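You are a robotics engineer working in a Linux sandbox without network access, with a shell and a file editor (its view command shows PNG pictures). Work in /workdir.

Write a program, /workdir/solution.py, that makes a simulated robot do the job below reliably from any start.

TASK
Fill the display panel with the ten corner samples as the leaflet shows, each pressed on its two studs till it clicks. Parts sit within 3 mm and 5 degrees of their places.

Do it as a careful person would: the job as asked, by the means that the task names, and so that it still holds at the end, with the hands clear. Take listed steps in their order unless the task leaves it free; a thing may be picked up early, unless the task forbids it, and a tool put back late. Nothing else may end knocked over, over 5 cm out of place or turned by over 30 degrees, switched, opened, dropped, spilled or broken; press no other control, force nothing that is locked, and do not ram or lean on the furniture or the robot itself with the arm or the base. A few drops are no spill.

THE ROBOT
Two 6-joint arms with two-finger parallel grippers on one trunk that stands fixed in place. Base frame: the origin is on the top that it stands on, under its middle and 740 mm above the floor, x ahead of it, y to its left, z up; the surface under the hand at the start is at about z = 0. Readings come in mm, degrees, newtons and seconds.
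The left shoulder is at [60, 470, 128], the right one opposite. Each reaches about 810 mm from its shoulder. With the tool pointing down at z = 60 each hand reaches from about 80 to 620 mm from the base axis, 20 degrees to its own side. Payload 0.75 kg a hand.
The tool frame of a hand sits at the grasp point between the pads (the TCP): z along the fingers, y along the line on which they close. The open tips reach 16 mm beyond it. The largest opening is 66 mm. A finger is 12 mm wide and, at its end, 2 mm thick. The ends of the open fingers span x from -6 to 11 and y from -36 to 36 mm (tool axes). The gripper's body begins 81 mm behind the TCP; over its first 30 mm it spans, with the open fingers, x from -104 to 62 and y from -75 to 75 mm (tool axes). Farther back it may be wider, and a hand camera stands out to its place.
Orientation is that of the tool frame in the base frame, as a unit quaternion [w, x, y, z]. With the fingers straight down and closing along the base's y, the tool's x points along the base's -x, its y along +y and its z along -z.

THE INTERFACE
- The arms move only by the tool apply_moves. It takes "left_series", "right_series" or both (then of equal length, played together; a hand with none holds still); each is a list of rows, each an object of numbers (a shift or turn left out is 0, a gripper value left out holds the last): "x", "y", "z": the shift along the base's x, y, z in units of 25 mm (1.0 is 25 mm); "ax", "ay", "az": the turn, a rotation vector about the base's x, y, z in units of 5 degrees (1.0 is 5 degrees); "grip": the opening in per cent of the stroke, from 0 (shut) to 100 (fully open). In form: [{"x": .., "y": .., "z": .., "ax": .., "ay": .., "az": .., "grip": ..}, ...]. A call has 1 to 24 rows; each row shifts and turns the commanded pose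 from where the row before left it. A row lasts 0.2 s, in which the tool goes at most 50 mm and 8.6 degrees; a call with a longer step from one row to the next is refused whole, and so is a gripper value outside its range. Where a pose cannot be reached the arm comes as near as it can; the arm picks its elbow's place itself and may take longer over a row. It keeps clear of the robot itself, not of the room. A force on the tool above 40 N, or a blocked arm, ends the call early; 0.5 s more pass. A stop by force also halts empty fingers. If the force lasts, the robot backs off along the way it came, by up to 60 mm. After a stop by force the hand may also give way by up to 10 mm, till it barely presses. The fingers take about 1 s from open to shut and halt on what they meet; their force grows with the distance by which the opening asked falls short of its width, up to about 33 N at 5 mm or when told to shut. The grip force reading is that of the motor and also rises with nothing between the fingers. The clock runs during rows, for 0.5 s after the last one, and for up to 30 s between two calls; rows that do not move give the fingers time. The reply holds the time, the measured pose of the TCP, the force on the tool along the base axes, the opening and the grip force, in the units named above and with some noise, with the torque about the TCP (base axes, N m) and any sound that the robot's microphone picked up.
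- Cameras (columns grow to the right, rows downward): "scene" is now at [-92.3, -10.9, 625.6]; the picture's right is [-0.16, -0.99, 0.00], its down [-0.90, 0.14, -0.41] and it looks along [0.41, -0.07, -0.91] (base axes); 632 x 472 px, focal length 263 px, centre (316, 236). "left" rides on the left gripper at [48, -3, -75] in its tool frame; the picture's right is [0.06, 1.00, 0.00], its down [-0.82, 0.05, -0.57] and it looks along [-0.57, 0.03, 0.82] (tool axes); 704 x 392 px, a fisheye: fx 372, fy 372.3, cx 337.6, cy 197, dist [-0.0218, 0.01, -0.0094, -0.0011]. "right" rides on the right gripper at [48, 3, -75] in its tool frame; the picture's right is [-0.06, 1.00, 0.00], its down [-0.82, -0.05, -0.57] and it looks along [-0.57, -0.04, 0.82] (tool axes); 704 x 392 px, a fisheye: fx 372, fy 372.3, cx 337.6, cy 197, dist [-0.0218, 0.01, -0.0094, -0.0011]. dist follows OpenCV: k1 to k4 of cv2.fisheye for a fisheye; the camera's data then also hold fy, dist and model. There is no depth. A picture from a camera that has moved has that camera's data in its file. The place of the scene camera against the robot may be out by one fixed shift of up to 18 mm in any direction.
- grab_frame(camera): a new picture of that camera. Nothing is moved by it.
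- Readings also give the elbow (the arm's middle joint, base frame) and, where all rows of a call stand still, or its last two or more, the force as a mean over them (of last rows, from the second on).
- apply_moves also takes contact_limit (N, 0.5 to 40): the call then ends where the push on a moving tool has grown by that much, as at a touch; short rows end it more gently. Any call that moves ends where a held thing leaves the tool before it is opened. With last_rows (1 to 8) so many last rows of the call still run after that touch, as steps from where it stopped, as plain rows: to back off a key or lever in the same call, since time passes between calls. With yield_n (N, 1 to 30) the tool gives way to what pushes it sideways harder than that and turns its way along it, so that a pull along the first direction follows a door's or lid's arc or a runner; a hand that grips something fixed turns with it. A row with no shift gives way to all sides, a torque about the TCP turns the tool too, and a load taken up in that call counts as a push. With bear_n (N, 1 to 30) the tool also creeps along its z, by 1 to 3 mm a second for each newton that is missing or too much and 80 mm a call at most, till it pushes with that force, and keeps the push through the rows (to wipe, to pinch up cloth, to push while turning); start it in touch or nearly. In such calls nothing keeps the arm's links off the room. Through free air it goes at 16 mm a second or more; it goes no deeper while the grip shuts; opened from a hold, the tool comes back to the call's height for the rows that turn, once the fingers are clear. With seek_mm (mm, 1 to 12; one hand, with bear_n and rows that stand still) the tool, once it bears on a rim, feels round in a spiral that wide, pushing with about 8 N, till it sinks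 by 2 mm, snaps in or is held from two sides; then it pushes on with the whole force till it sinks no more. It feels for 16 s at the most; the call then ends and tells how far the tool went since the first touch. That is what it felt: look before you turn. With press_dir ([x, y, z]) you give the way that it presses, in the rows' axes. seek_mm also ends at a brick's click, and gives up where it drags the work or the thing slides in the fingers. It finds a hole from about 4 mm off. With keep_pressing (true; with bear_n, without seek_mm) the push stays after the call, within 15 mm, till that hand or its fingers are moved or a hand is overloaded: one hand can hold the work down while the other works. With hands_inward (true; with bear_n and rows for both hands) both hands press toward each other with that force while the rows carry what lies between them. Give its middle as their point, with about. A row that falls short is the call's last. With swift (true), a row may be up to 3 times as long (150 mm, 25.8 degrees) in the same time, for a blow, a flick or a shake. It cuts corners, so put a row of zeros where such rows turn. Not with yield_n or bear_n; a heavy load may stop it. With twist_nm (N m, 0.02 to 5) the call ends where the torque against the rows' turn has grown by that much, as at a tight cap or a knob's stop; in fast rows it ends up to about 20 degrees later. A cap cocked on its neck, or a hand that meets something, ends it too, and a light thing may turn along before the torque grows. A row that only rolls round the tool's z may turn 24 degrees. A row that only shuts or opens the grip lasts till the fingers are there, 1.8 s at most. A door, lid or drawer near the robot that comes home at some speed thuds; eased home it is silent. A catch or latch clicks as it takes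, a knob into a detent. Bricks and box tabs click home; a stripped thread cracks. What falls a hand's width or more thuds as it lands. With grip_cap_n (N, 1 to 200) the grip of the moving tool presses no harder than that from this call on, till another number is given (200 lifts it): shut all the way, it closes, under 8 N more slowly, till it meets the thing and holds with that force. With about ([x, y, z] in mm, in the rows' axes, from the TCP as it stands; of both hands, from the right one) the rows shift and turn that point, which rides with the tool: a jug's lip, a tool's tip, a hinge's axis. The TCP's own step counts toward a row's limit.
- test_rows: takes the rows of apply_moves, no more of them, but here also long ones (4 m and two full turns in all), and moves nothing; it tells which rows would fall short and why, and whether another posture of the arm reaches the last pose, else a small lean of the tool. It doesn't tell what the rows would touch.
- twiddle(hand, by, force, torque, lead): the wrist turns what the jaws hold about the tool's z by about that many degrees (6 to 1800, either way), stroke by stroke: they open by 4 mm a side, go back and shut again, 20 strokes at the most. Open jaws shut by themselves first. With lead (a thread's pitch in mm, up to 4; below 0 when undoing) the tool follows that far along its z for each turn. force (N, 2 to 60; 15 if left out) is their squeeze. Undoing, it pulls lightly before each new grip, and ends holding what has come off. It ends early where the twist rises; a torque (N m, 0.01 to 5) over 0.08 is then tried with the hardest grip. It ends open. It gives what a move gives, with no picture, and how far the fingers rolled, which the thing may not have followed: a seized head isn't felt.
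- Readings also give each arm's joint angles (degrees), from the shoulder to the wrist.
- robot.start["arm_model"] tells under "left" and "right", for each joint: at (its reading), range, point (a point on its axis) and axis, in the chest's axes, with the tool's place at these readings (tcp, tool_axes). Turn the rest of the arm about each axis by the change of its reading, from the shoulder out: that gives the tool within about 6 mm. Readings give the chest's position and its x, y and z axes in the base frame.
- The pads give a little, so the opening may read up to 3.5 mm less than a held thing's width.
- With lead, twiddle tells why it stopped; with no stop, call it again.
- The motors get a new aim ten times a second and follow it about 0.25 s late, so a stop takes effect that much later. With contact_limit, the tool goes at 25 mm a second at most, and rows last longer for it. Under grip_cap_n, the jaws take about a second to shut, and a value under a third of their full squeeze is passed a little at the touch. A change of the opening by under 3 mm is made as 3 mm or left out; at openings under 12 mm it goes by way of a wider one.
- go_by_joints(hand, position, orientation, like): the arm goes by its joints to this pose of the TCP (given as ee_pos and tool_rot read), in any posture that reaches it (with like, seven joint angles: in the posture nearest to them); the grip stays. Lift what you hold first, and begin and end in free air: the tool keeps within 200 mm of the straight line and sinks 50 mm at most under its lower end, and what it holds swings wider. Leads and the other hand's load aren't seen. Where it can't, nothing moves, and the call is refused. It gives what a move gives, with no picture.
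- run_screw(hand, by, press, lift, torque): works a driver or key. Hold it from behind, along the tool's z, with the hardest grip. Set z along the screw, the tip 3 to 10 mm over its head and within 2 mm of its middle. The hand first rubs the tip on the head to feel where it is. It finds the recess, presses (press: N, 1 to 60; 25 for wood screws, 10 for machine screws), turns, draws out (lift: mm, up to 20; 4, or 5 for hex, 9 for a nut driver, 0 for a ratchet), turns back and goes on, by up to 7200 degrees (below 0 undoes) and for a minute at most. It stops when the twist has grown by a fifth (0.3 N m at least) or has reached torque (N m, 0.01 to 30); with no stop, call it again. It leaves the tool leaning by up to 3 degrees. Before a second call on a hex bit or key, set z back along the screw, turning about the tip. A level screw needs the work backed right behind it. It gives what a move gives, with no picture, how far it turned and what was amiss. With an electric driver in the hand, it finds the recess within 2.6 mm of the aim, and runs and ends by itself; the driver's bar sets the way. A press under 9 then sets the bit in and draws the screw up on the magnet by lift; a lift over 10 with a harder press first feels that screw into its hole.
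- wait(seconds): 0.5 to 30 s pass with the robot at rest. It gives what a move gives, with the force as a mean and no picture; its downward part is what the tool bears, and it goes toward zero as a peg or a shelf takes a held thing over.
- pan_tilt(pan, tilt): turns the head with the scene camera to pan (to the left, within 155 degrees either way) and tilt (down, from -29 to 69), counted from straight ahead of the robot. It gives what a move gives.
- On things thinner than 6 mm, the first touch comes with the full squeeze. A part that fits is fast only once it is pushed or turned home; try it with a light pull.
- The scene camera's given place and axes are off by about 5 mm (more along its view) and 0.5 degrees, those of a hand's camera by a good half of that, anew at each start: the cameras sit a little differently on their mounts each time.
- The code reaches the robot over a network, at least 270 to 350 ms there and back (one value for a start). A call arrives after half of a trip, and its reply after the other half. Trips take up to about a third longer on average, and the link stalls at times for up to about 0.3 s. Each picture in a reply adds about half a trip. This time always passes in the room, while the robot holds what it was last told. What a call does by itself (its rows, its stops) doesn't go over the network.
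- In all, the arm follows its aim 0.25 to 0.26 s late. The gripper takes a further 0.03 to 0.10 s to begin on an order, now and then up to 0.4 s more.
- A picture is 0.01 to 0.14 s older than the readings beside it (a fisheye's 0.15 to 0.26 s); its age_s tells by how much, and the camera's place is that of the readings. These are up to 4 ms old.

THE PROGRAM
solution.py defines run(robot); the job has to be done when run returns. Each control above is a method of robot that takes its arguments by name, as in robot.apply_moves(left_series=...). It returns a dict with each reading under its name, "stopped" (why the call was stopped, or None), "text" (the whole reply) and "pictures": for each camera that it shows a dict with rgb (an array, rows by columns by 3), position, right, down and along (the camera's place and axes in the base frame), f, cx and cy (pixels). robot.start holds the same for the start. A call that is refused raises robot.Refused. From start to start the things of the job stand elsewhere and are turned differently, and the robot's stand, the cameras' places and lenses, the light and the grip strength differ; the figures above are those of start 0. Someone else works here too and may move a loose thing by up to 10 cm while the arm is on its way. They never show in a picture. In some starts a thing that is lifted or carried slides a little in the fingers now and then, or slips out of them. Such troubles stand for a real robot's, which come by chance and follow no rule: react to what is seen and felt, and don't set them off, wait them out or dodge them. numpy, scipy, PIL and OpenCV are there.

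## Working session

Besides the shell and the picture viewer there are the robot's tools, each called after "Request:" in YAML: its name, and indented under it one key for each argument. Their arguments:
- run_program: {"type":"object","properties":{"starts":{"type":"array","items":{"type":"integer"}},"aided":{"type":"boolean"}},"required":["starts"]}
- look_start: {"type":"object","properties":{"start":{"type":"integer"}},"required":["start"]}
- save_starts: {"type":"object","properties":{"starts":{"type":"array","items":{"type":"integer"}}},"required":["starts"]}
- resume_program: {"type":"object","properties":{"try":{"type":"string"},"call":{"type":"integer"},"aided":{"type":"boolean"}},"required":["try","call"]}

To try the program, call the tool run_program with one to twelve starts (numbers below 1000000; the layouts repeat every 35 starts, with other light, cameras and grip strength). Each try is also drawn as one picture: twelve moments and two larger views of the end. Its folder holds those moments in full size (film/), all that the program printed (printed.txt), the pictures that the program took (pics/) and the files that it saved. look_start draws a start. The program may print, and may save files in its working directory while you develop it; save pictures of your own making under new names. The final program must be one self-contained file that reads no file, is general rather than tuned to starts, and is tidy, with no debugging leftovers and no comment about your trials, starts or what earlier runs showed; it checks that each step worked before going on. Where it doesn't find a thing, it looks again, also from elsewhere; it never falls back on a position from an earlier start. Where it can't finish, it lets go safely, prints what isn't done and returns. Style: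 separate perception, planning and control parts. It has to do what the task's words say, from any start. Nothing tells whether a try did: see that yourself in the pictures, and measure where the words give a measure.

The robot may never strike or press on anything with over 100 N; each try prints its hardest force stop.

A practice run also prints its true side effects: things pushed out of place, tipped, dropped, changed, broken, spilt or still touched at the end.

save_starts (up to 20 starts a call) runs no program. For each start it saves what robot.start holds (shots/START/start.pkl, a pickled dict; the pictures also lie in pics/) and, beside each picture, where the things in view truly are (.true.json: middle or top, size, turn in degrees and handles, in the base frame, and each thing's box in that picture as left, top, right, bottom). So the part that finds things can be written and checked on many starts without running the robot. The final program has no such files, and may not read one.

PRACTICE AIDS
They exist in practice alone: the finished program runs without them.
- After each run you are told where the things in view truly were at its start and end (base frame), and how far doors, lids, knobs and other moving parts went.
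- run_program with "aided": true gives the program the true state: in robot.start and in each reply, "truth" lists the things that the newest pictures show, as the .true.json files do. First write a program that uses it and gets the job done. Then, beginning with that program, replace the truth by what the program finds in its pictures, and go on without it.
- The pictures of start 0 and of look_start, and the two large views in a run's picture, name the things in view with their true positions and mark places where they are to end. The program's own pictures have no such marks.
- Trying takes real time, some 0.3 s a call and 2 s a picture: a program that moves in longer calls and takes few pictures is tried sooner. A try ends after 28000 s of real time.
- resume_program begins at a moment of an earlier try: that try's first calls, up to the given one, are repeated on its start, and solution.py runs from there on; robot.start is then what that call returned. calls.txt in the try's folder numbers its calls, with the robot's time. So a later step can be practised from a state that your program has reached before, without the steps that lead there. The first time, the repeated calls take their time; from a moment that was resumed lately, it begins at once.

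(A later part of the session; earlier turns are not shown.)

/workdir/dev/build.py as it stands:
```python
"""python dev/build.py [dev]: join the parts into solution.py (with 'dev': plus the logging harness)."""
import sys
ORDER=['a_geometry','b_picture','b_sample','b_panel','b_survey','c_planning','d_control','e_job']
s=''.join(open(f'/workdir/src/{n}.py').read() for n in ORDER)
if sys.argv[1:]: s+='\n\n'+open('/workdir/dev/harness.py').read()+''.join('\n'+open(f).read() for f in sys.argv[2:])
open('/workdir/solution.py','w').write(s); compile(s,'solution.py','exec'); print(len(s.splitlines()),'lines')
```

```bash
cd /workdir && python dev/build.py dev dev/drop.py
```

```text
2139 lines
```

Request:
run_program:
  starts: [4,12,13,14,16,18,19,20,21,22,23,24]
  aided: true

```text
start 4: the program ran to its end; ended at 914 s after 453 calls; force stops 0; side effects: none; picture: runs/030_start4/film.png
truly, at the start (base frame, mm): gold corner sample middle [469.0, 355.0, 19.0], turned 15.0 degrees; black corner sample middle [464.0, 210.0, 18.0], turned -89.0 degrees; red corner sample middle [358.0, -240.0, 18.0], turned -77.0 degrees; white corner sample middle [358.0, 210.0, 18.0], turned -91.0 degrees; green corner sample middle [197.0, -232.0, 18.0], turned 34.0 degrees; blue corner sample middle [196.0, -368.0, 19.0], turned 77.0 degrees; silver corner sample middle [435.0, -449.0, 17.0], turned -119.0 degrees; brown corner sample middle [172.0, 195.0, 17.0], turned -14.0 degrees; pink corner sample middle [217.0, 372.0, 18.0], turned -95.0 degrees; orange corner sample middle [521.0, -312.0, 17.0], turned -163.0 degrees; display panel middle [357.0, -15.0, 20.0], turned -90.0 degrees; sample job board middle [357.0, -15.0, 5.0], turned -90.0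 degrees; leaflet middle [639.0, -4.0, 133.0], turned -91.0 degrees
truly, at the end (base frame, mm): gold corner sample middle [449.0, 49.0, 35.0], turned -90.0 degrees; black corner sample middle [400.0, 49.0, 34.0], turned -90.0 degrees; red corner sample middle [350.0, 49.0, 34.0], turned -90.0 degrees; white corner sample middle [299.0, 49.0, 34.0], turned -90.0 degrees; green corner sample middle [250.0, 49.0, 34.0], turned -91.0 degrees; blue corner sample middle [449.0, -79.0, 35.0], turned -90.0 degrees; silver corner sample middle [400.0, -79.0, 34.0], turned -91.0 degrees; brown corner sample middle [348.0, -79.0, 35.0], turned -90.0 degrees; pink corner sample middle [300.0, -79.0, 34.0], turned -90.0 degrees; orange corner sample middle [249.0, -79.0, 34.0], turned -90.0 degrees; yellow shirt middle [424.0, 509.0, 36.0], its own corners (two of the hem, then the upper outer ends) [[319.0, 494.0, 6.0], [408.0, 469.0, 6.0], [493.0, 448.0, 12.0], [353.0, 565.0, 5.0]], the middle of its top edge [525.0, 559.0, 12.0], 21% lying open; shirt tray middle [422.0, 505.0, 45.0], turned -90.0 degrees; display panel middle [356.0, -15.0, 20.0], turned -90.0 degrees; sample job board middle [357.0, -15.0, 5.0], turned -90.0 degrees
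The black sample: the left hand was stopped: let go.
The brown sample: the left hand was stopped: let go.
The pink sample: the left hand was stopped: let go.
The white sample: the left hand was stopped: let go.
The orange sample: the right hand was stopped: let go.
The green sample: the right hand was stopped: let go.
All ten samples have clicked onto the panel.

start 12: the program ran to its end; ended at 886 s after 477 calls; force stops 0; side effects: none; picture: runs/030_start12/film.png
truly, at the start (base frame, mm): gold corner sample middle [517.0, 344.0, 19.0], turned 42.0 degrees; black corner sample middle [464.0, 210.0, 18.0], turned -89.0 degrees; red corner sample middle [358.0, -240.0, 18.0], turned -77.0 degrees; white corner sample middle [358.0, 210.0, 18.0], turned -91.0 degrees; green corner sample middle [253.0, -240.0, 18.0], turned -92.0 degrees; blue corner sample middle [215.0, -434.0, 19.0], turned -55.0 degrees; silver corner sample middle [507.0, -394.0, 18.0], turned 75.0 degrees; brown corner sample middle [252.0, 210.0, 19.0], turned -94.0 degrees; pink corner sample middle [213.0, 377.0, 18.0], turned -98.0 degrees; orange corner sample middle [463.0, -240.0, 18.0], turned -76.0 degrees; display panel middle [357.0, -15.0, 20.0], turned -90.0 degrees; sample job board middle [357.0, -15.0, 5.0], turned -90.0 degrees; leaflet middle [642.0, -4.0, 133.0], turned -90.0 degrees
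truly, at the end (base frame, mm): gold corner sample middle [439.0, 157.0, 35.0], turned -92.0 degrees; black corner sample middle [391.0, 158.0, 34.0], turned -92.0 degrees; red corner sample middle [340.0, 160.0, 34.0], turned -92.0 degrees; white corner sample middle [290.0, 162.0, 34.0], turned -92.0 degrees; green corner sample middle [241.0, 163.0, 34.0], turned -93.0 degrees; blue corner sample middle [436.0, 29.0, 35.0], turned -92.0 degrees; silver corner sample middle [387.0, 31.0, 34.0], turned -92.0 degrees; brown corner sample middle [335.0, 32.0, 35.0], turned -92.0 degrees; pink corner sample middle [287.0, 34.0, 34.0], turned -92.0 degrees; orange corner sample middle [236.0, 36.0, 34.0], turned -92.0 degrees; yellow shirt middle [424.0, 509.0, 36.0], its own corners (two of the hem, then the upper outer ends) [[319.0, 494.0, 6.0], [408.0, 469.0, 6.0], [493.0, 448.0, 12.0], [353.0, 565.0, 5.0]], the middle of its top edge [525.0, 559.0, 12.0], 21% lying open; shirt tray middle [422.0, 505.0, 45.0], turned -90.0 degrees; display panel middle [345.0, 96.0, 20.0], turned -92.0 degrees
The blue sample: the right hand was stopped: let go.
The gold sample: the left hand was stopped: let go.
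The red sample: the right hand was stopped: stopped in row 24 (right hand): the held thing left the tool; the commanded pose is now the measured one.
The pink sample: the left hand was stopped: let go.
The white sample: the left hand was stopped: let go.
The orange sample: the right hand was stopped: let go.
The orange sample: the right hand was stopped: stopped in row 13 (right hand): the held thing left the tool; the commanded pose is now the measured one.
The orange sample: the fingers missed it.
All ten samples have clicked onto the panel.

start 13: the program ran to its end; ended at 872 s after 433 calls; force stops 0; side effects: none; picture: runs/030_start13/film.png
truly, at the start (base frame, mm): gold corner sample middle [519.0, 340.0, 19.0], turned -98.0 degrees; black corner sample middle [464.0, 210.0, 18.0], turned -89.0 degrees; red corner sample middle [358.0, -240.0, 18.0], turned -77.0 degrees; white corner sample middle [358.0, 210.0, 18.0], turned -91.0 degrees; green corner sample middle [253.0, -240.0, 18.0], turned -92.0 degrees; blue corner sample middle [251.0, -383.0, 19.0], turned 104.0 degrees; silver corner sample middle [426.0, -410.0, 18.0], turned 98.0 degrees; brown corner sample middle [155.0, 219.0, 14.0], turned 120.0 degrees; pink corner sample middle [289.0, 346.0, 18.0], turned -75.0 degrees; orange corner sample middle [463.0, -240.0, 18.0], turned -76.0 degrees; display panel middle [357.0, -15.0, 20.0], turned -90.0 degrees; sample job board middle [357.0, -15.0, 5.0], turned -90.0 degrees; leaflet middle [638.0, -12.0, 133.0], turned -90.0 degrees
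truly, at the end (base frame, mm): gold corner sample middle [449.0, 48.0, 35.0], turned -90.0 degrees; black corner sample middle [401.0, 48.0, 34.0], turned -90.0 degrees; red corner sample middle [350.0, 48.0, 34.0], turned -90.0 degrees; white corner sample middle [299.0, 48.0, 34.0], turned -90.0 degrees; green corner sample middle [250.0, 48.0, 34.0], turned -90.0 degrees; blue corner sample middle [450.0, -80.0, 35.0], turned -90.0 degrees; silver corner sample middle [401.0, -80.0, 34.0], turned -90.0 degrees; brown corner sample middle [349.0, -80.0, 35.0], turned -90.0 degrees; pink corner sample middle [301.0, -80.0, 34.0], turned -90.0 degrees; orange corner sample middle [250.0, -80.0, 34.0], turned -90.0 degrees; yellow shirt middle [424.0, 509.0, 36.0], its own corners (two of the hem, then the upper outer ends) [[319.0, 494.0, 6.0], [408.0, 469.0, 6.0], [493.0, 448.0, 12.0], [353.0, 565.0, 5.0]], the middle of its top edge [525.0, 559.0, 12.0], 21% lying open; shirt tray middle [422.0, 505.0, 45.0], turned -90.0 degrees; display panel middle [357.0, -16.0, 20.0], turned -90.0 degrees; sample job board middle [357.0, -15.0, 5.0], turned -90.0 degrees
The blue sample: the right hand was stopped: let go.
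The gold sample: the left hand was stopped: let go.
The red sample: the right hand was stopped: let go.
The white sample: the left hand was stopped: let go.
The orange sample: the right hand was stopped: let go.
All ten samples have clicked onto the panel.

start 14: the program ran to its end; ended at 732 s after 385 calls; force stops 0; side effects: none; picture: runs/030_start14/film.png
truly, at the start (base frame, mm): gold corner sample middle [423.0, 365.0, 19.0], turned 2.0 degrees; black corner sample middle [464.0, 210.0, 18.0], turned -89.0 degrees; red corner sample middle [358.0, -240.0, 18.0], turned -77.0 degrees; white corner sample middle [358.0, 210.0, 18.0], turned -91.0 degrees; green corner sample middle [254.0, -240.0, 18.0], turned -92.0 degrees; blue corner sample middle [308.0, -430.0, 19.0], turned 95.0 degrees; silver corner sample middle [482.0, -406.0, 18.0], turned 3.0 degrees; brown corner sample middle [252.0, 210.0, 19.0], turned -94.0 degrees; pink corner sample middle [205.0, 403.0, 18.0], turned -21.0 degrees; orange corner sample middle [463.0, -240.0, 18.0], turned -76.0 degrees; display panel middle [357.0, -15.0, 20.0], turned -90.0 degrees; sample job board middle [357.0, -15.0, 5.0], turned -90.0 degrees; leaflet middle [647.0, -1.0, 133.0], turned -90.0 degrees; yellow shirt middle [424.0, 509.0, 36.0], its own corners (two of the hem, then the upper outer ends) [[319.0, 494.0, 6.0], [407.0, 469.0, 6.0], [493.0, 448.0, 12.0], [353.0, 565.0, 5.0]], the middle of its top edge [525.0, 559.0, 12.0], 21% lying open; shirt tray middle [422.0, 505.0, 45.0], turned -90.0 degrees
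truly, at the end (base frame, mm): gold corner sample middle [449.0, 49.0, 35.0], turned -90.0 degrees; black corner sample middle [401.0, 49.0, 34.0], turned -90.0 degrees; red corner sample middle [350.0, 49.0, 34.0], turned -91.0 degrees; white corner sample middle [299.0, 49.0, 34.0], turned -90.0 degrees; green corner sample middle [250.0, 49.0, 34.0], turned -90.0 degrees; blue corner sample middle [449.0, -79.0, 35.0], turned -90.0 degrees; silver corner sample middle [400.0, -79.0, 34.0], turned -90.0 degrees; brown corner sample middle [349.0, -79.0, 35.0], turned -90.0 degrees; pink corner sample middle [300.0, -79.0, 34.0], turned -90.0 degrees; orange corner sample middle [249.0, -79.0, 34.0], turned -90.0 degrees; yellow shirt middle [424.0, 509.0, 36.0], its own corners (two of the hem, then the upper outer ends) [[319.0, 494.0, 6.0], [407.0, 469.0, 6.0], [493.0, 448.0, 12.0], [353.0, 565.0, 5.0]], the middle of its top edge [525.0, 559.0, 12.0], 21% lying open; shirt tray middle [422.0, 505.0, 45.0], turned -90.0 degrees; display panel middle [356.0, -15.0, 20.0], turned -90.0 degrees; sample job board middle [357.0, -15.0, 5.0], turned -90.0 degrees
The black sample: the left hand was stopped: let go.
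The brown sample: the left hand was stopped: let go.
The red sample: the right hand was stopped: let go.
The pink sample: the left hand was stopped: stopped in row 7 (left hand): the held thing left the tool; the commanded pose is now the measured one.
The white sample: the left hand was stopped: let go.
The orange sample: the right hand was stopped: let go.
All ten samples have clicked onto the panel.

start 16: the program ran to its end; ended at 764 s after 392 calls; force stops 0; side effects: none; picture: runs/030_start16/film.png
truly, at the start (base frame, mm): gold corner sample middle [382.0, 355.0, 19.0], turned -177.0 degrees; black corner sample middle [464.0, 210.0, 18.0], turned -89.0 degrees; red corner sample middle [358.0, -240.0, 18.0], turned -77.0 degrees; white corner sample middle [358.0, 210.0, 18.0], turned -91.0 degrees; green corner sample middle [162.0, -243.0, 13.0], turned 118.0 degrees; blue corner sample middle [222.0, -410.0, 19.0], turned -31.0 degrees; silver corner sample middle [485.0, -406.0, 18.0], turned -63.0 degrees; brown corner sample middle [234.0, 199.0, 19.0], turned -47.0 degrees; pink corner sample middle [189.0, 355.0, 17.0], turned 16.0 degrees; orange corner sample middle [472.0, -265.0, 18.0], turned 80.0 degrees; display panel middle [357.0, -15.0, 20.0], turned -90.0 degrees; sample job board middle [357.0, -15.0, 5.0], turned -90.0 degrees; leaflet middle [647.0, -1.0, 133.0], turned -90.0 degrees; yellow shirt middle [424.0, 509.0, 36.0], its own corners (two of the hem, then the upper outer ends) [[319.0, 494.0, 6.0], [407.0, 469.0, 6.0], [493.0, 448.0, 12.0], [353.0, 565.0, 5.0]], the middle of its top edge [525.0, 559.0, 12.0], 21% lying open
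truly, at the end (base frame, mm): gold corner sample middle [448.0, 51.0, 35.0], turned -90.0 degrees; black corner sample middle [400.0, 51.0, 34.0], turned -90.0 degrees; red corner sample middle [349.0, 50.0, 34.0], turned -90.0 degrees; white corner sample middle [298.0, 50.0, 34.0], turned -90.0 degrees; green corner sample middle [249.0, 50.0, 34.0], turned -90.0 degrees; blue corner sample middle [449.0, -77.0, 35.0], turned -90.0 degrees; silver corner sample middle [400.0, -78.0, 34.0], turned -90.0 degrees; brown corner sample middle [348.0, -78.0, 35.0], turned -90.0 degrees; pink corner sample middle [300.0, -78.0, 34.0], turned -90.0 degrees; orange corner sample middle [249.0, -78.0, 34.0], turned -90.0 degrees; yellow shirt middle [424.0, 509.0, 36.0], its own corners (two of the hem, then the upper outer ends) [[319.0, 494.0, 6.0], [407.0, 469.0, 6.0], [493.0, 448.0, 12.0], [353.0, 565.0, 5.0]], the middle of its top edge [525.0, 559.0, 12.0], 21% lying open; shirt tray middle [422.0, 505.0, 45.0], turned -90.0 degrees; display panel middle [356.0, -14.0, 20.0], turned -90.0 degrees
The blue sample: the right hand was stopped: let go.
The gold sample: the left hand was stopped: let go.
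The silver sample: the right hand was stopped: let go.
The brown sample: the left hand was stopped: let go.
The green sample: the right hand was stopped: let go.
All ten samples have clicked onto the panel.

start 18: the program ran to its end; ended at 697 s after 345 calls; force stops 0; side effects: none; picture: runs/030_start18/film.png
truly, at the start (base frame, mm): gold corner sample middle [446.0, 338.0, 19.0], turned -147.0 degrees; black corner sample middle [464.0, 210.0, 18.0], turned -89.0 degrees; red corner sample middle [358.0, -240.0, 18.0], turned -77.0 degrees; white corner sample middle [358.0, 210.0, 18.0], turned -91.0 degrees; green corner sample middle [254.0, -240.0, 18.0], turned -92.0 degrees; blue corner sample middle [235.0, -447.0, 18.0], turned -78.0 degrees; silver corner sample middle [458.0, -408.0, 18.0], turned -130.0 degrees; brown corner sample middle [252.0, 210.0, 19.0], turned -94.0 degrees; pink corner sample middle [239.0, 349.0, 18.0], turned -59.0 degrees; orange corner sample middle [463.0, -240.0, 18.0], turned -76.0 degrees; display panel middle [357.0, -15.0, 20.0], turned -90.0 degrees; sample job board middle [357.0, -15.0, 5.0], turned -90.0 degrees; leaflet middle [639.0, 6.0, 133.0], turned -90.0 degrees
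truly, at the end (base frame, mm): gold corner sample middle [449.0, 49.0, 35.0], turned -90.0 degrees; black corner sample middle [401.0, 49.0, 34.0], turned -90.0 degrees; red corner sample middle [350.0, 49.0, 34.0], turned -90.0 degrees; white corner sample middle [299.0, 49.0, 34.0], turned -90.0 degrees; green corner sample middle [250.0, 49.0, 34.0], turned -90.0 degrees; blue corner sample middle [450.0, -79.0, 35.0], turned -90.0 degrees; silver corner sample middle [401.0, -79.0, 34.0], turned -90.0 degrees; brown corner sample middle [349.0, -79.0, 35.0], turned -90.0 degrees; pink corner sample middle [301.0, -79.0, 34.0], turned -90.0 degrees; orange corner sample middle [250.0, -79.0, 34.0], turned -90.0 degrees; yellow shirt middle [424.0, 509.0, 36.0], its own corners (two of the hem, then the upper outer ends) [[319.0, 494.0, 6.0], [407.0, 469.0, 6.0], [493.0, 448.0, 12.0], [353.0, 565.0, 5.0]], the middle of its top edge [525.0, 559.0, 12.0], 21% lying open; shirt tray middle [422.0, 505.0, 45.0], turned -90.0 degrees; display panel middle [357.0, -15.0, 20.0], turned -90.0 degrees; sample job board middle [357.0, -15.0, 5.0], turned -90.0 degrees
The black sample: the left hand was stopped: let go.
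The red sample: the right hand was stopped: let go.
The orange sample: the right hand was stopped: let go.
All ten samples have clicked onto the panel.

start 19: the program ran to its end; ended at 752 s after 392 calls; force stops 0; side effects: none; picture: runs/030_start19/film.png
truly, at the start (base frame, mm): gold corner sample middle [429.0, 330.0, 19.0], turned -158.0 degrees; black corner sample middle [464.0, 210.0, 18.0], turned -89.0 degrees; red corner sample middle [358.0, -240.0, 18.0], turned -77.0 degrees; white corner sample middle [358.0, 210.0, 18.0], turned -91.0 degrees; green corner sample middle [207.0, -237.0, 18.0], turned -19.0 degrees; blue corner sample middle [219.0, -438.0, 19.0], turned -68.0 degrees; silver corner sample middle [445.0, -410.0, 18.0], turned -27.0 degrees; brown corner sample middle [80.0, 137.0, 10.0], turned -146.0 degrees; pink corner sample middle [247.0, 324.0, 18.0], turned -91.0 degrees; orange corner sample middle [506.0, -289.0, 18.0], turned -174.0 degrees; display panel middle [357.0, -15.0, 20.0], turned -90.0 degrees; sample job board middle [357.0, -15.0, 5.0], turned -90.0 degrees; leaflet middle [641.0, -13.0, 133.0], turned -90.0 degrees
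truly, at the end (base frame, mm): gold corner sample middle [448.0, 52.0, 35.0], turned -89.0 degrees; black corner sample middle [400.0, 51.0, 34.0], turned -90.0 degrees; red corner sample middle [349.0, 51.0, 34.0], turned -89.0 degrees; white corner sample middle [298.0, 50.0, 34.0], turned -90.0 degrees; green corner sample middle [249.0, 50.0, 34.0], turned -89.0 degrees; blue corner sample middle [450.0, -76.0, 35.0], turned -89.0 degrees; silver corner sample middle [400.0, -77.0, 34.0], turned -90.0 degrees; brown corner sample middle [349.0, -77.0, 35.0], turned -89.0 degrees; pink corner sample middle [301.0, -78.0, 34.0], turned -90.0 degrees; orange corner sample middle [250.0, -78.0, 34.0], turned -89.0 degrees; yellow shirt middle [424.0, 509.0, 36.0], its own corners (two of the hem, then the upper outer ends) [[319.0, 494.0, 6.0], [407.0, 469.0, 6.0], [493.0, 448.0, 12.0], [353.0, 565.0, 5.0]], the middle of its top edge [525.0, 559.0, 12.0], 21% lying open; shirt tray middle [422.0, 505.0, 45.0], turned -90.0 degrees; display panel middle [356.0, -13.0, 20.0], turned -90.0 degrees
The blue sample: the right hand was stopped: stopped in row 6 (right hand): the held thing left the tool; the commanded pose is now the measured one.
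The red sample: the right hand was stopped: let go.
The white sample: the left hand was stopped: let go.
The orange sample: the right hand was stopped: let go.
The green sample: the right hand was stopped: let go.
All ten samples have clicked onto the panel.

start 20: the program ran to its end; ended at 888 s after 433 calls; force stops 0; side effects: none; picture: runs/030_start20/film.png
truly, at the start (base frame, mm): gold corner sample middle [461.0, 355.0, 19.0], turned 22.0 degrees; black corner sample middle [464.0, 210.0, 18.0], turned -89.0 degrees; red corner sample middle [358.0, -240.0, 18.0], turned -77.0 degrees; white corner sample middle [358.0, 210.0, 18.0], turned -91.0 degrees; green corner sample middle [254.0, -240.0, 18.0], turned -92.0 degrees; blue corner sample middle [226.0, -379.0, 19.0], turned -7.0 degrees; silver corner sample middle [399.0, -431.0, 18.0], turned 117.0 degrees; brown corner sample middle [221.0, 192.0, 19.0], turned -81.0 degrees; pink corner sample middle [216.0, 315.0, 18.0], turned 171.0 degrees; orange corner sample middle [463.0, -240.0, 18.0], turned -76.0 degrees; display panel middle [357.0, -15.0, 20.0], turned -90.0 degrees; sample job board middle [357.0, -15.0, 5.0], turned -90.0 degrees; leaflet middle [647.0, -12.0, 133.0], turned -90.0 degrees
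truly, at the end (base frame, mm): gold corner sample middle [449.0, 48.0, 35.0], turned -90.0 degrees; black corner sample middle [400.0, 49.0, 34.0], turned -90.0 degrees; red corner sample middle [350.0, 49.0, 34.0], turned -90.0 degrees; white corner sample middle [299.0, 49.0, 34.0], turned -90.0 degrees; green corner sample middle [250.0, 49.0, 34.0], turned -91.0 degrees; blue corner sample middle [449.0, -80.0, 35.0], turned -90.0 degrees; silver corner sample middle [400.0, -79.0, 34.0], turned -90.0 degrees; brown corner sample middle [348.0, -79.0, 35.0], turned -90.0 degrees; pink corner sample middle [300.0, -79.0, 34.0], turned -90.0 degrees; orange corner sample middle [249.0, -79.0, 34.0], turned -90.0 degrees; yellow shirt middle [424.0, 509.0, 36.0], its own corners (two of the hem, then the upper outer ends) [[319.0, 494.0, 6.0], [407.0, 469.0, 6.0], [493.0, 448.0, 12.0], [353.0, 565.0, 5.0]], the middle of its top edge [525.0, 559.0, 12.0], 21% lying open; shirt tray middle [422.0, 505.0, 45.0], turned -90.0 degrees; display panel middle [356.0, -15.0, 20.0], turned -90.0 degrees; sample job board middle [357.0, -15.0, 5.0], turned -90.0 degrees
The blue sample: the right hand was stopped: let go.
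The gold sample: the left hand was stopped: let go.
The black sample: the left hand was stopped: let go.
The black sample: it isn't where it was seen.
The black sample: it isn't where it was seen.
The red sample: the right hand was stopped: let go.
The white sample: the left hand was stopped: let go.
The green sample: the right hand was stopped: let go.
All ten samples have clicked onto the panel.

start 21: the program ran to its end; ended at 857 s after 419 calls; force stops 0; side effects: none; picture: runs/030_start21/film.png
truly, at the start (base frame, mm): gold corner sample middle [417.0, 345.0, 19.0], turned -78.0 degrees; black corner sample middle [464.0, 210.0, 18.0], turned -89.0 degrees; red corner sample middle [358.0, -240.0, 18.0], turned -77.0 degrees; white corner sample middle [358.0, 210.0, 18.0], turned -91.0 degrees; green corner sample middle [254.0, -240.0, 18.0], turned -92.0 degrees; blue corner sample middle [228.0, -373.0, 19.0], turned 54.0 degrees; silver corner sample middle [419.0, -374.0, 18.0], turned -74.0 degrees; brown corner sample middle [185.0, 207.0, 18.0], turned 5.0 degrees; pink corner sample middle [236.0, 380.0, 18.0], turned 69.0 degrees; orange corner sample middle [538.0, -314.0, 14.0], turned -59.0 degrees; display panel middle [357.0, -15.0, 20.0], turned -90.0 degrees; sample job board middle [357.0, -15.0, 5.0], turned -90.0 degrees; leaflet middle [638.0, 20.0, 133.0], turned -91.0 degrees; yellow shirt middle [424.0, 509.0, 36.0], its own corners (two of the hem, then the upper outer ends) [[319.0, 494.0, 6.0], [407.0, 469.0, 6.0], [493.0, 448.0, 12.0], [353.0, 565.0, 5.0]], the middle of its top edge [525.0, 559.0, 12.0], 21% lying open; shirt tray middle [422.0, 505.0, 45.0], turned -90.0 degrees
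truly, at the end (base frame, mm): gold corner sample middle [449.0, 51.0, 35.0], turned -90.0 degrees; black corner sample middle [401.0, 51.0, 34.0], turned -90.0 degrees; red corner sample middle [350.0, 51.0, 34.0], turned -90.0 degrees; white corner sample middle [299.0, 51.0, 34.0], turned -90.0 degrees; green corner sample middle [250.0, 51.0, 34.0], turned -90.0 degrees; blue corner sample middle [449.0, -77.0, 35.0], turned -90.0 degrees; silver corner sample middle [400.0, -77.0, 34.0], turned -90.0 degrees; brown corner sample middle [349.0, -77.0, 35.0], turned -90.0 degrees; pink corner sample middle [301.0, -77.0, 34.0], turned -90.0 degrees; orange corner sample middle [249.0, -77.0, 34.0], turned -90.0 degrees; yellow shirt middle [424.0, 509.0, 36.0], its own corners (two of the hem, then the upper outer ends) [[319.0, 494.0, 6.0], [407.0, 469.0, 6.0], [493.0, 448.0, 12.0], [353.0, 565.0, 5.0]], the middle of its top edge [525.0, 559.0, 12.0], 21% lying open; shirt tray middle [422.0, 505.0, 45.0], turned -90.0 degrees; display panel middle [356.0, -13.0, 20.0], turned -90.0 degrees; sample job board middle [357.0, -15.0, 5.0], turned -90.0 degrees
The blue sample: the right hand was stopped: let go.
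The gold sample: no grasp reaches it.
The gold sample: the left hand was stopped: let go.
The black sample: the left hand was stopped: let go.
The brown sample: the left hand was stopped: let go.
The white sample: the left hand was stopped: let go.
The orange sample: the right hand was stopped: let go.
All ten samples have clicked onto the panel.

start 22: the program ran to its end; ended at 809 s after 388 calls; force stops 0; side effects: none; picture: runs/030_start22/film.png
truly, at the start (base frame, mm): gold corner sample middle [401.0, 358.0, 19.0], turned -96.0 degrees; black corner sample middle [464.0, 210.0, 18.0], turned -89.0 degrees; red corner sample middle [358.0, -240.0, 18.0], turned -77.0 degrees; white corner sample middle [358.0, 210.0, 18.0], turned -91.0 degrees; green corner sample middle [254.0, -240.0, 18.0], turned -92.0 degrees; blue corner sample middle [296.0, -453.0, 17.0], turned -25.0 degrees; silver corner sample middle [499.0, -383.0, 18.0], turned -17.0 degrees; brown corner sample middle [252.0, 210.0, 19.0], turned -94.0 degrees; pink corner sample middle [289.0, 346.0, 18.0], turned -75.0 degrees; orange corner sample middle [463.0, -240.0, 18.0], turned -76.0 degrees; display panel middle [357.0, -15.0, 20.0], turned -90.0 degrees; sample job board middle [357.0, -15.0, 5.0], turned -90.0 degrees; leaflet middle [647.0, -1.0, 133.0], turned -90.0 degrees; yellow shirt middle [424.0, 509.0, 36.0], its own corners (two of the hem, then the upper outer ends) [[319.0, 494.0, 6.0], [407.0, 469.0, 6.0], [493.0, 448.0, 12.0], [353.0, 565.0, 5.0]], the middle of its top edge [525.0, 559.0, 12.0], 21% lying open; shirt tray middle [422.0, 505.0, 45.0], turned -90.0 degrees
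truly, at the end (base frame, mm): gold corner sample middle [449.0, 49.0, 35.0], turned -90.0 degrees; black corner sample middle [401.0, 49.0, 34.0], turned -90.0 degrees; red corner sample middle [350.0, 49.0, 34.0], turned -90.0 degrees; white corner sample middle [299.0, 49.0, 34.0], turned -90.0 degrees; green corner sample middle [250.0, 49.0, 34.0], turned -90.0 degrees; blue corner sample middle [450.0, -79.0, 35.0], turned -90.0 degrees; silver corner sample middle [400.0, -79.0, 34.0], turned -89.0 degrees; brown corner sample middle [349.0, -79.0, 35.0], turned -90.0 degrees; pink corner sample middle [301.0, -79.0, 34.0], turned -90.0 degrees; orange corner sample middle [250.0, -79.0, 34.0], turned -90.0 degrees; yellow shirt middle [424.0, 509.0, 36.0], its own corners (two of the hem, then the upper outer ends) [[319.0, 494.0, 6.0], [407.0, 469.0, 6.0], [493.0, 448.0, 12.0], [353.0, 565.0, 5.0]], the middle of its top edge [525.0, 559.0, 12.0], 21% lying open; shirt tray middle [422.0, 505.0, 45.0], turned -90.0 degrees; display panel middle [357.0, -15.0, 20.0], turned -90.0 degrees
The blue sample: the right hand was stopped: let go.
The gold sample: the left hand was stopped: let go.
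The gold sample: the left hand was stopped: stopped in row 4 (left hand): the force on the tool changed by as much as was asked; the commanded pose now lies on the row's line, as far along as the tool got.
The black sample: the left hand was stopped: let go.
The red sample: the right hand was stopped: let go.
The pink sample: the left hand was stopped: let go.
All ten samples have clicked onto the panel.

start 23: the program ran to its end; ended at 917 s after 488 calls; force stops 0; side effects: none; picture: runs/030_start23/film.png
truly, at the start (base frame, mm): gold corner sample middle [510.0, 337.0, 19.0], turned 16.0 degrees; black corner sample middle [464.0, 210.0, 18.0], turned -89.0 degrees; red corner sample middle [358.0, -240.0, 18.0], turned -77.0 degrees; white corner sample middle [358.0, 210.0, 18.0], turned -91.0 degrees; green corner sample middle [207.0, -223.0, 18.0], turned 89.0 degrees; blue corner sample middle [284.0, -433.0, 19.0], turned -41.0 degrees; silver corner sample middle [480.0, -366.0, 18.0], turned -24.0 degrees; brown corner sample middle [66.0, 137.0, 10.0], turned 74.0 degrees; pink corner sample middle [249.0, 346.0, 18.0], turned -92.0 degrees; orange corner sample middle [463.0, -240.0, 18.0], turned -76.0 degrees; display panel middle [357.0, -15.0, 20.0], turned -90.0 degrees; sample job board middle [357.0, -15.0, 5.0], turned -90.0 degrees; leaflet middle [651.0, 38.0, 133.0], turned -90.0 degrees
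truly, at the end (base frame, mm): gold corner sample middle [449.0, 49.0, 35.0], turned -90.0 degrees; black corner sample middle [400.0, 49.0, 34.0], turned -90.0 degrees; red corner sample middle [350.0, 49.0, 34.0], turned -90.0 degrees; white corner sample middle [299.0, 50.0, 34.0], turned -90.0 degrees; green corner sample middle [250.0, 50.0, 34.0], turned -90.0 degrees; blue corner sample middle [449.0, -79.0, 35.0], turned -90.0 degrees; silver corner sample middle [400.0, -79.0, 34.0], turned -90.0 degrees; brown corner sample middle [349.0, -79.0, 35.0], turned -90.0 degrees; pink corner sample middle [300.0, -78.0, 34.0], turned -90.0 degrees; orange corner sample middle [249.0, -78.0, 34.0], turned -90.0 degrees; yellow shirt middle [424.0, 509.0, 36.0], its own corners (two of the hem, then the upper outer ends) [[319.0, 494.0, 6.0], [407.0, 469.0, 6.0], [493.0, 448.0, 12.0], [353.0, 565.0, 5.0]], the middle of its top edge [525.0, 559.0, 12.0], 21% lying open; shirt tray middle [422.0, 505.0, 45.0], turned -90.0 degrees; display panel middle [356.0, -15.0, 20.0], turned -90.0 degrees
The blue sample: the right hand was stopped: let go.
The gold sample: the left hand was stopped: let go.
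The gold sample: the left hand was stopped: stopped in row 6 (left hand): the held thing left the tool; the commanded pose is now the measured one.
The gold sample: it isn't where it was seen.
The black sample: the left hand was stopped: let go.
The brown sample: the left hand was stopped: let go.
The pink sample: the left hand was stopped: let go.
The white sample: the left hand was stopped: let go.
The green sample: the right hand was stopped: let go.
All ten samples have clicked onto the panel.

start 24: the program ran to its end; ended at 896 s after 426 calls; force stops 0; side effects: none; picture: runs/030_start24/film.png
truly, at the start (base frame, mm): gold corner sample middle [386.0, 343.0, 19.0], turned -66.0 degrees; black corner sample middle [468.0, 187.0, 18.0], turned 3.0 degrees; red corner sample middle [358.0, -240.0, 18.0], turned -77.0 degrees; white corner sample middle [358.0, 210.0, 18.0], turned -91.0 degrees; green corner sample middle [115.0, -228.0, 9.0], turned -176.0 degrees; blue corner sample middle [264.0, -457.0, 16.0], turned -178.0 degrees; silver corner sample middle [464.0, -394.0, 18.0], turned 130.0 degrees; brown corner sample middle [191.0, 215.0, 19.0], turned -168.0 degrees; pink corner sample middle [218.0, 341.0, 18.0], turned -179.0 degrees; orange corner sample middle [463.0, -240.0, 18.0], turned -76.0 degrees; display panel middle [357.0, -15.0, 20.0], turned -90.0 degrees; sample job board middle [357.0, -15.0, 5.0], turned -90.0 degrees; leaflet middle [647.0, -1.0, 133.0], turned -90.0 degrees; yellow shirt middle [424.0, 509.0, 36.0], its own corners (two of the hem, then the upper outer ends) [[319.0, 494.0, 6.0], [408.0, 469.0, 6.0], [493.0, 448.0, 12.0], [353.0, 565.0, 5.0]], the middle of its top edge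 [525.0, 559.0, 12.0], 21% lying open; shirt tray middle [422.0, 505.0, 45.0], turned -90.0 degrees
truly, at the end (base frame, mm): gold corner sample middle [448.0, 50.0, 35.0], turned -90.0 degrees; black corner sample middle [400.0, 50.0, 34.0], turned -90.0 degrees; red corner sample middle [349.0, 50.0, 34.0], turned -90.0 degrees; white corner sample middle [299.0, 50.0, 34.0], turned -90.0 degrees; green corner sample middle [249.0, 50.0, 34.0], turned -90.0 degrees; blue corner sample middle [449.0, -78.0, 35.0], turned -90.0 degrees; silver corner sample middle [400.0, -78.0, 34.0], turned -90.0 degrees; brown corner sample middle [348.0, -78.0, 35.0], turned -90.0 degrees; pink corner sample middle [300.0, -78.0, 34.0], turned -90.0 degrees; orange corner sample middle [249.0, -78.0, 34.0], turned -90.0 degrees; yellow shirt middle [424.0, 509.0, 36.0], its own corners (two of the hem, then the upper outer ends) [[319.0, 494.0, 6.0], [408.0, 469.0, 6.0], [493.0, 448.0, 12.0], [353.0, 565.0, 5.0]], the middle of its top edge [525.0, 559.0, 12.0], 21% lying open; shirt tray middle [422.0, 505.0, 45.0], turned -90.0 degrees; display panel middle [356.0, -14.0, 20.0], turned -90.0 degrees
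The blue sample: the right hand was stopped: let go.
The gold sample: the left hand was stopped: let go.
The silver sample: the right hand was stopped: let go.
The black sample: the left hand was stopped: let go.
The orange sample: the right hand was stopped: let go.
All ten samples have clicked onto the panel.
```

```bash
cd /workdir; ls; ls runs | tail -20; wc -l src/*; mkdir -p keep/src_030; cp src/*.py keep/src_030/; grep -E "done|DROPPED|SETBACK|stopped" runs/030_start12/trace.txt | head -60
```

```text
dev
keep
pics
runs
shots
solution.py
src
start0
tmp
029_start15
029_start2
029_start34
029_start4
029_start5
029_start6
029_start7
029_start9
030_start12
030_start13
030_start14
030_start16
030_start18
030_start19
030_start20
030_start21
030_start22
030_start23
030_start24
030_start4
   169 src/a_geometry.py
   258 src/b_panel.py
   236 src/b_picture.py
   246 src/b_sample.py
    91 src/b_survey.py
   344 src/c_planning.py
   310 src/d_control.py
   383 src/e_job.py
  2037 total
 56   104   DROPPED blue 16 ([429.0, -125.0, 35.0], -90.0, 0, [25.0, 44.0]) w 0.0
 56   104 SETBACK in mount the right hand was stopped: let go
 89   169   done blue [359.3 -11.7   0.7] ([450.0, -79.0, 35.0], -90.0, 0, [25.0, 44.0]) ([357.0, -15.0, 20.0], -90.0, 0, [9.0, 31.0]) real 383
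101   194   DROPPED gold 16 ([472.0, 120.0, 34.0], -58.0, 18, [6.0, 62.0]) w 0.0
101   194 SETBACK in mount the left hand was stopped: let go
147   266   done gold [360.  -10.8   0.7] ([449.0, 50.0, 35.0], -90.0, 0, [25.0, 45.0]) ([357.0, -14.0, 20.0], -90.0, 0, [9.0, 31.0]) real 607
172   308   done silver [360.  -10.8   0.7] ([401.0, -78.0, 34.0], -90.0, 0, [25.0, 42.0]) ([357.0, -14.0, 20.0], -90.0, 0, [9.0, 31.0]) real 695
196   349   done black [359.6  -9.8   0.7] ([401.0, 50.0, 34.0], -90.0, 0, [25.0, 43.0]) ([357.0, -14.0, 20.0], -90.0, 0, [9.0, 31.0]) real 780
220   385   done brown [359.9 -10.2   0.7] ([349.0, -78.0, 35.0], -90.0, 0, [25.0, 45.0]) ([357.0, -14.0, 20.0], -90.0, 0, [9.0, 31.0]) real 847
232   417    ! apply_moves stopped in row 24 (right hand): the held thing left the tool; the commanded pose is now the measured one  
232   417 SETBACK in mount the right hand was stopped: stopped in row 24 (right hand): the held thing left the tool; the commanded pose is now the measured one
282   503   done red [347.4 100.   -1.4] ([341.0, 160.0, 34.0], -92.0, 0, [25.0, 43.0]) ([345.0, 96.0, 20.0], -92.0, 0, [9.0, 31.0]) real 1028
294   523   DROPPED pink 98 ([250.0, 214.0, 36.0], -93.0, 7, [21.0, 51.0]) w 0.0
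294   523 SETBACK in mount the left hand was stopped: let go
321   577   done pink [347.6 100.2  -1.4] ([287.0, 34.0, 34.0], -92.0, 0, [25.0, 42.0]) ([345.0, 96.0, 20.0], -92.0, 0, [9.0, 31.0]) real 1164
333   595   DROPPED white 72 ([368.0, 256.0, 29.0], -122.0, 11, [8.0, 51.0]) w 0.0
333   595 SETBACK in mount the left hand was stopped: let go
362   655   done white [347.3 100.4  -1.3] ([290.0, 162.0, 34.0], -92.0, 0, [25.0, 43.0]) ([345.0, 96.0, 20.0], -92.0, 0, [9.0, 31.0]) real 1304
375   683   DROPPED orange 125 ([359.0, -133.0, 18.0], 104.0, 0, [9.0, 27.0]) w 0.0
375   683 SETBACK in mount the right hand was stopped: let go
388   708    ! apply_moves stopped in row 13 (right hand): the held thing left the tool; the commanded pose is now the measured one  
388   708 SETBACK in mount the right hand was stopped: stopped in row 13 (right hand): the held thing left the tool; the commanded pose is now the measured one
399   739 SETBACK in take the fingers missed it
429   788   done orange [347.4 100.1  -1.6] ([236.0, 36.0, 34.0], -92.0, 0, [25.0, 43.0]) ([345.0, 96.0, 20.0], -92.0, 0, [9.0, 31.0]) real 1509
465   864    ! apply_moves stopped in row 6 (right hand): it sank and bears again, or is held from two sides; the commanded pose is now t  
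475   876   done green [346.9 100.3  -1.6] ([241.0, 163.0, 34.0], -93.0, 0, [25.0, 43.0]) ([345.0, 96.0, 20.0], -92.0, 0, [9.0, 31.0]) real 1647
```

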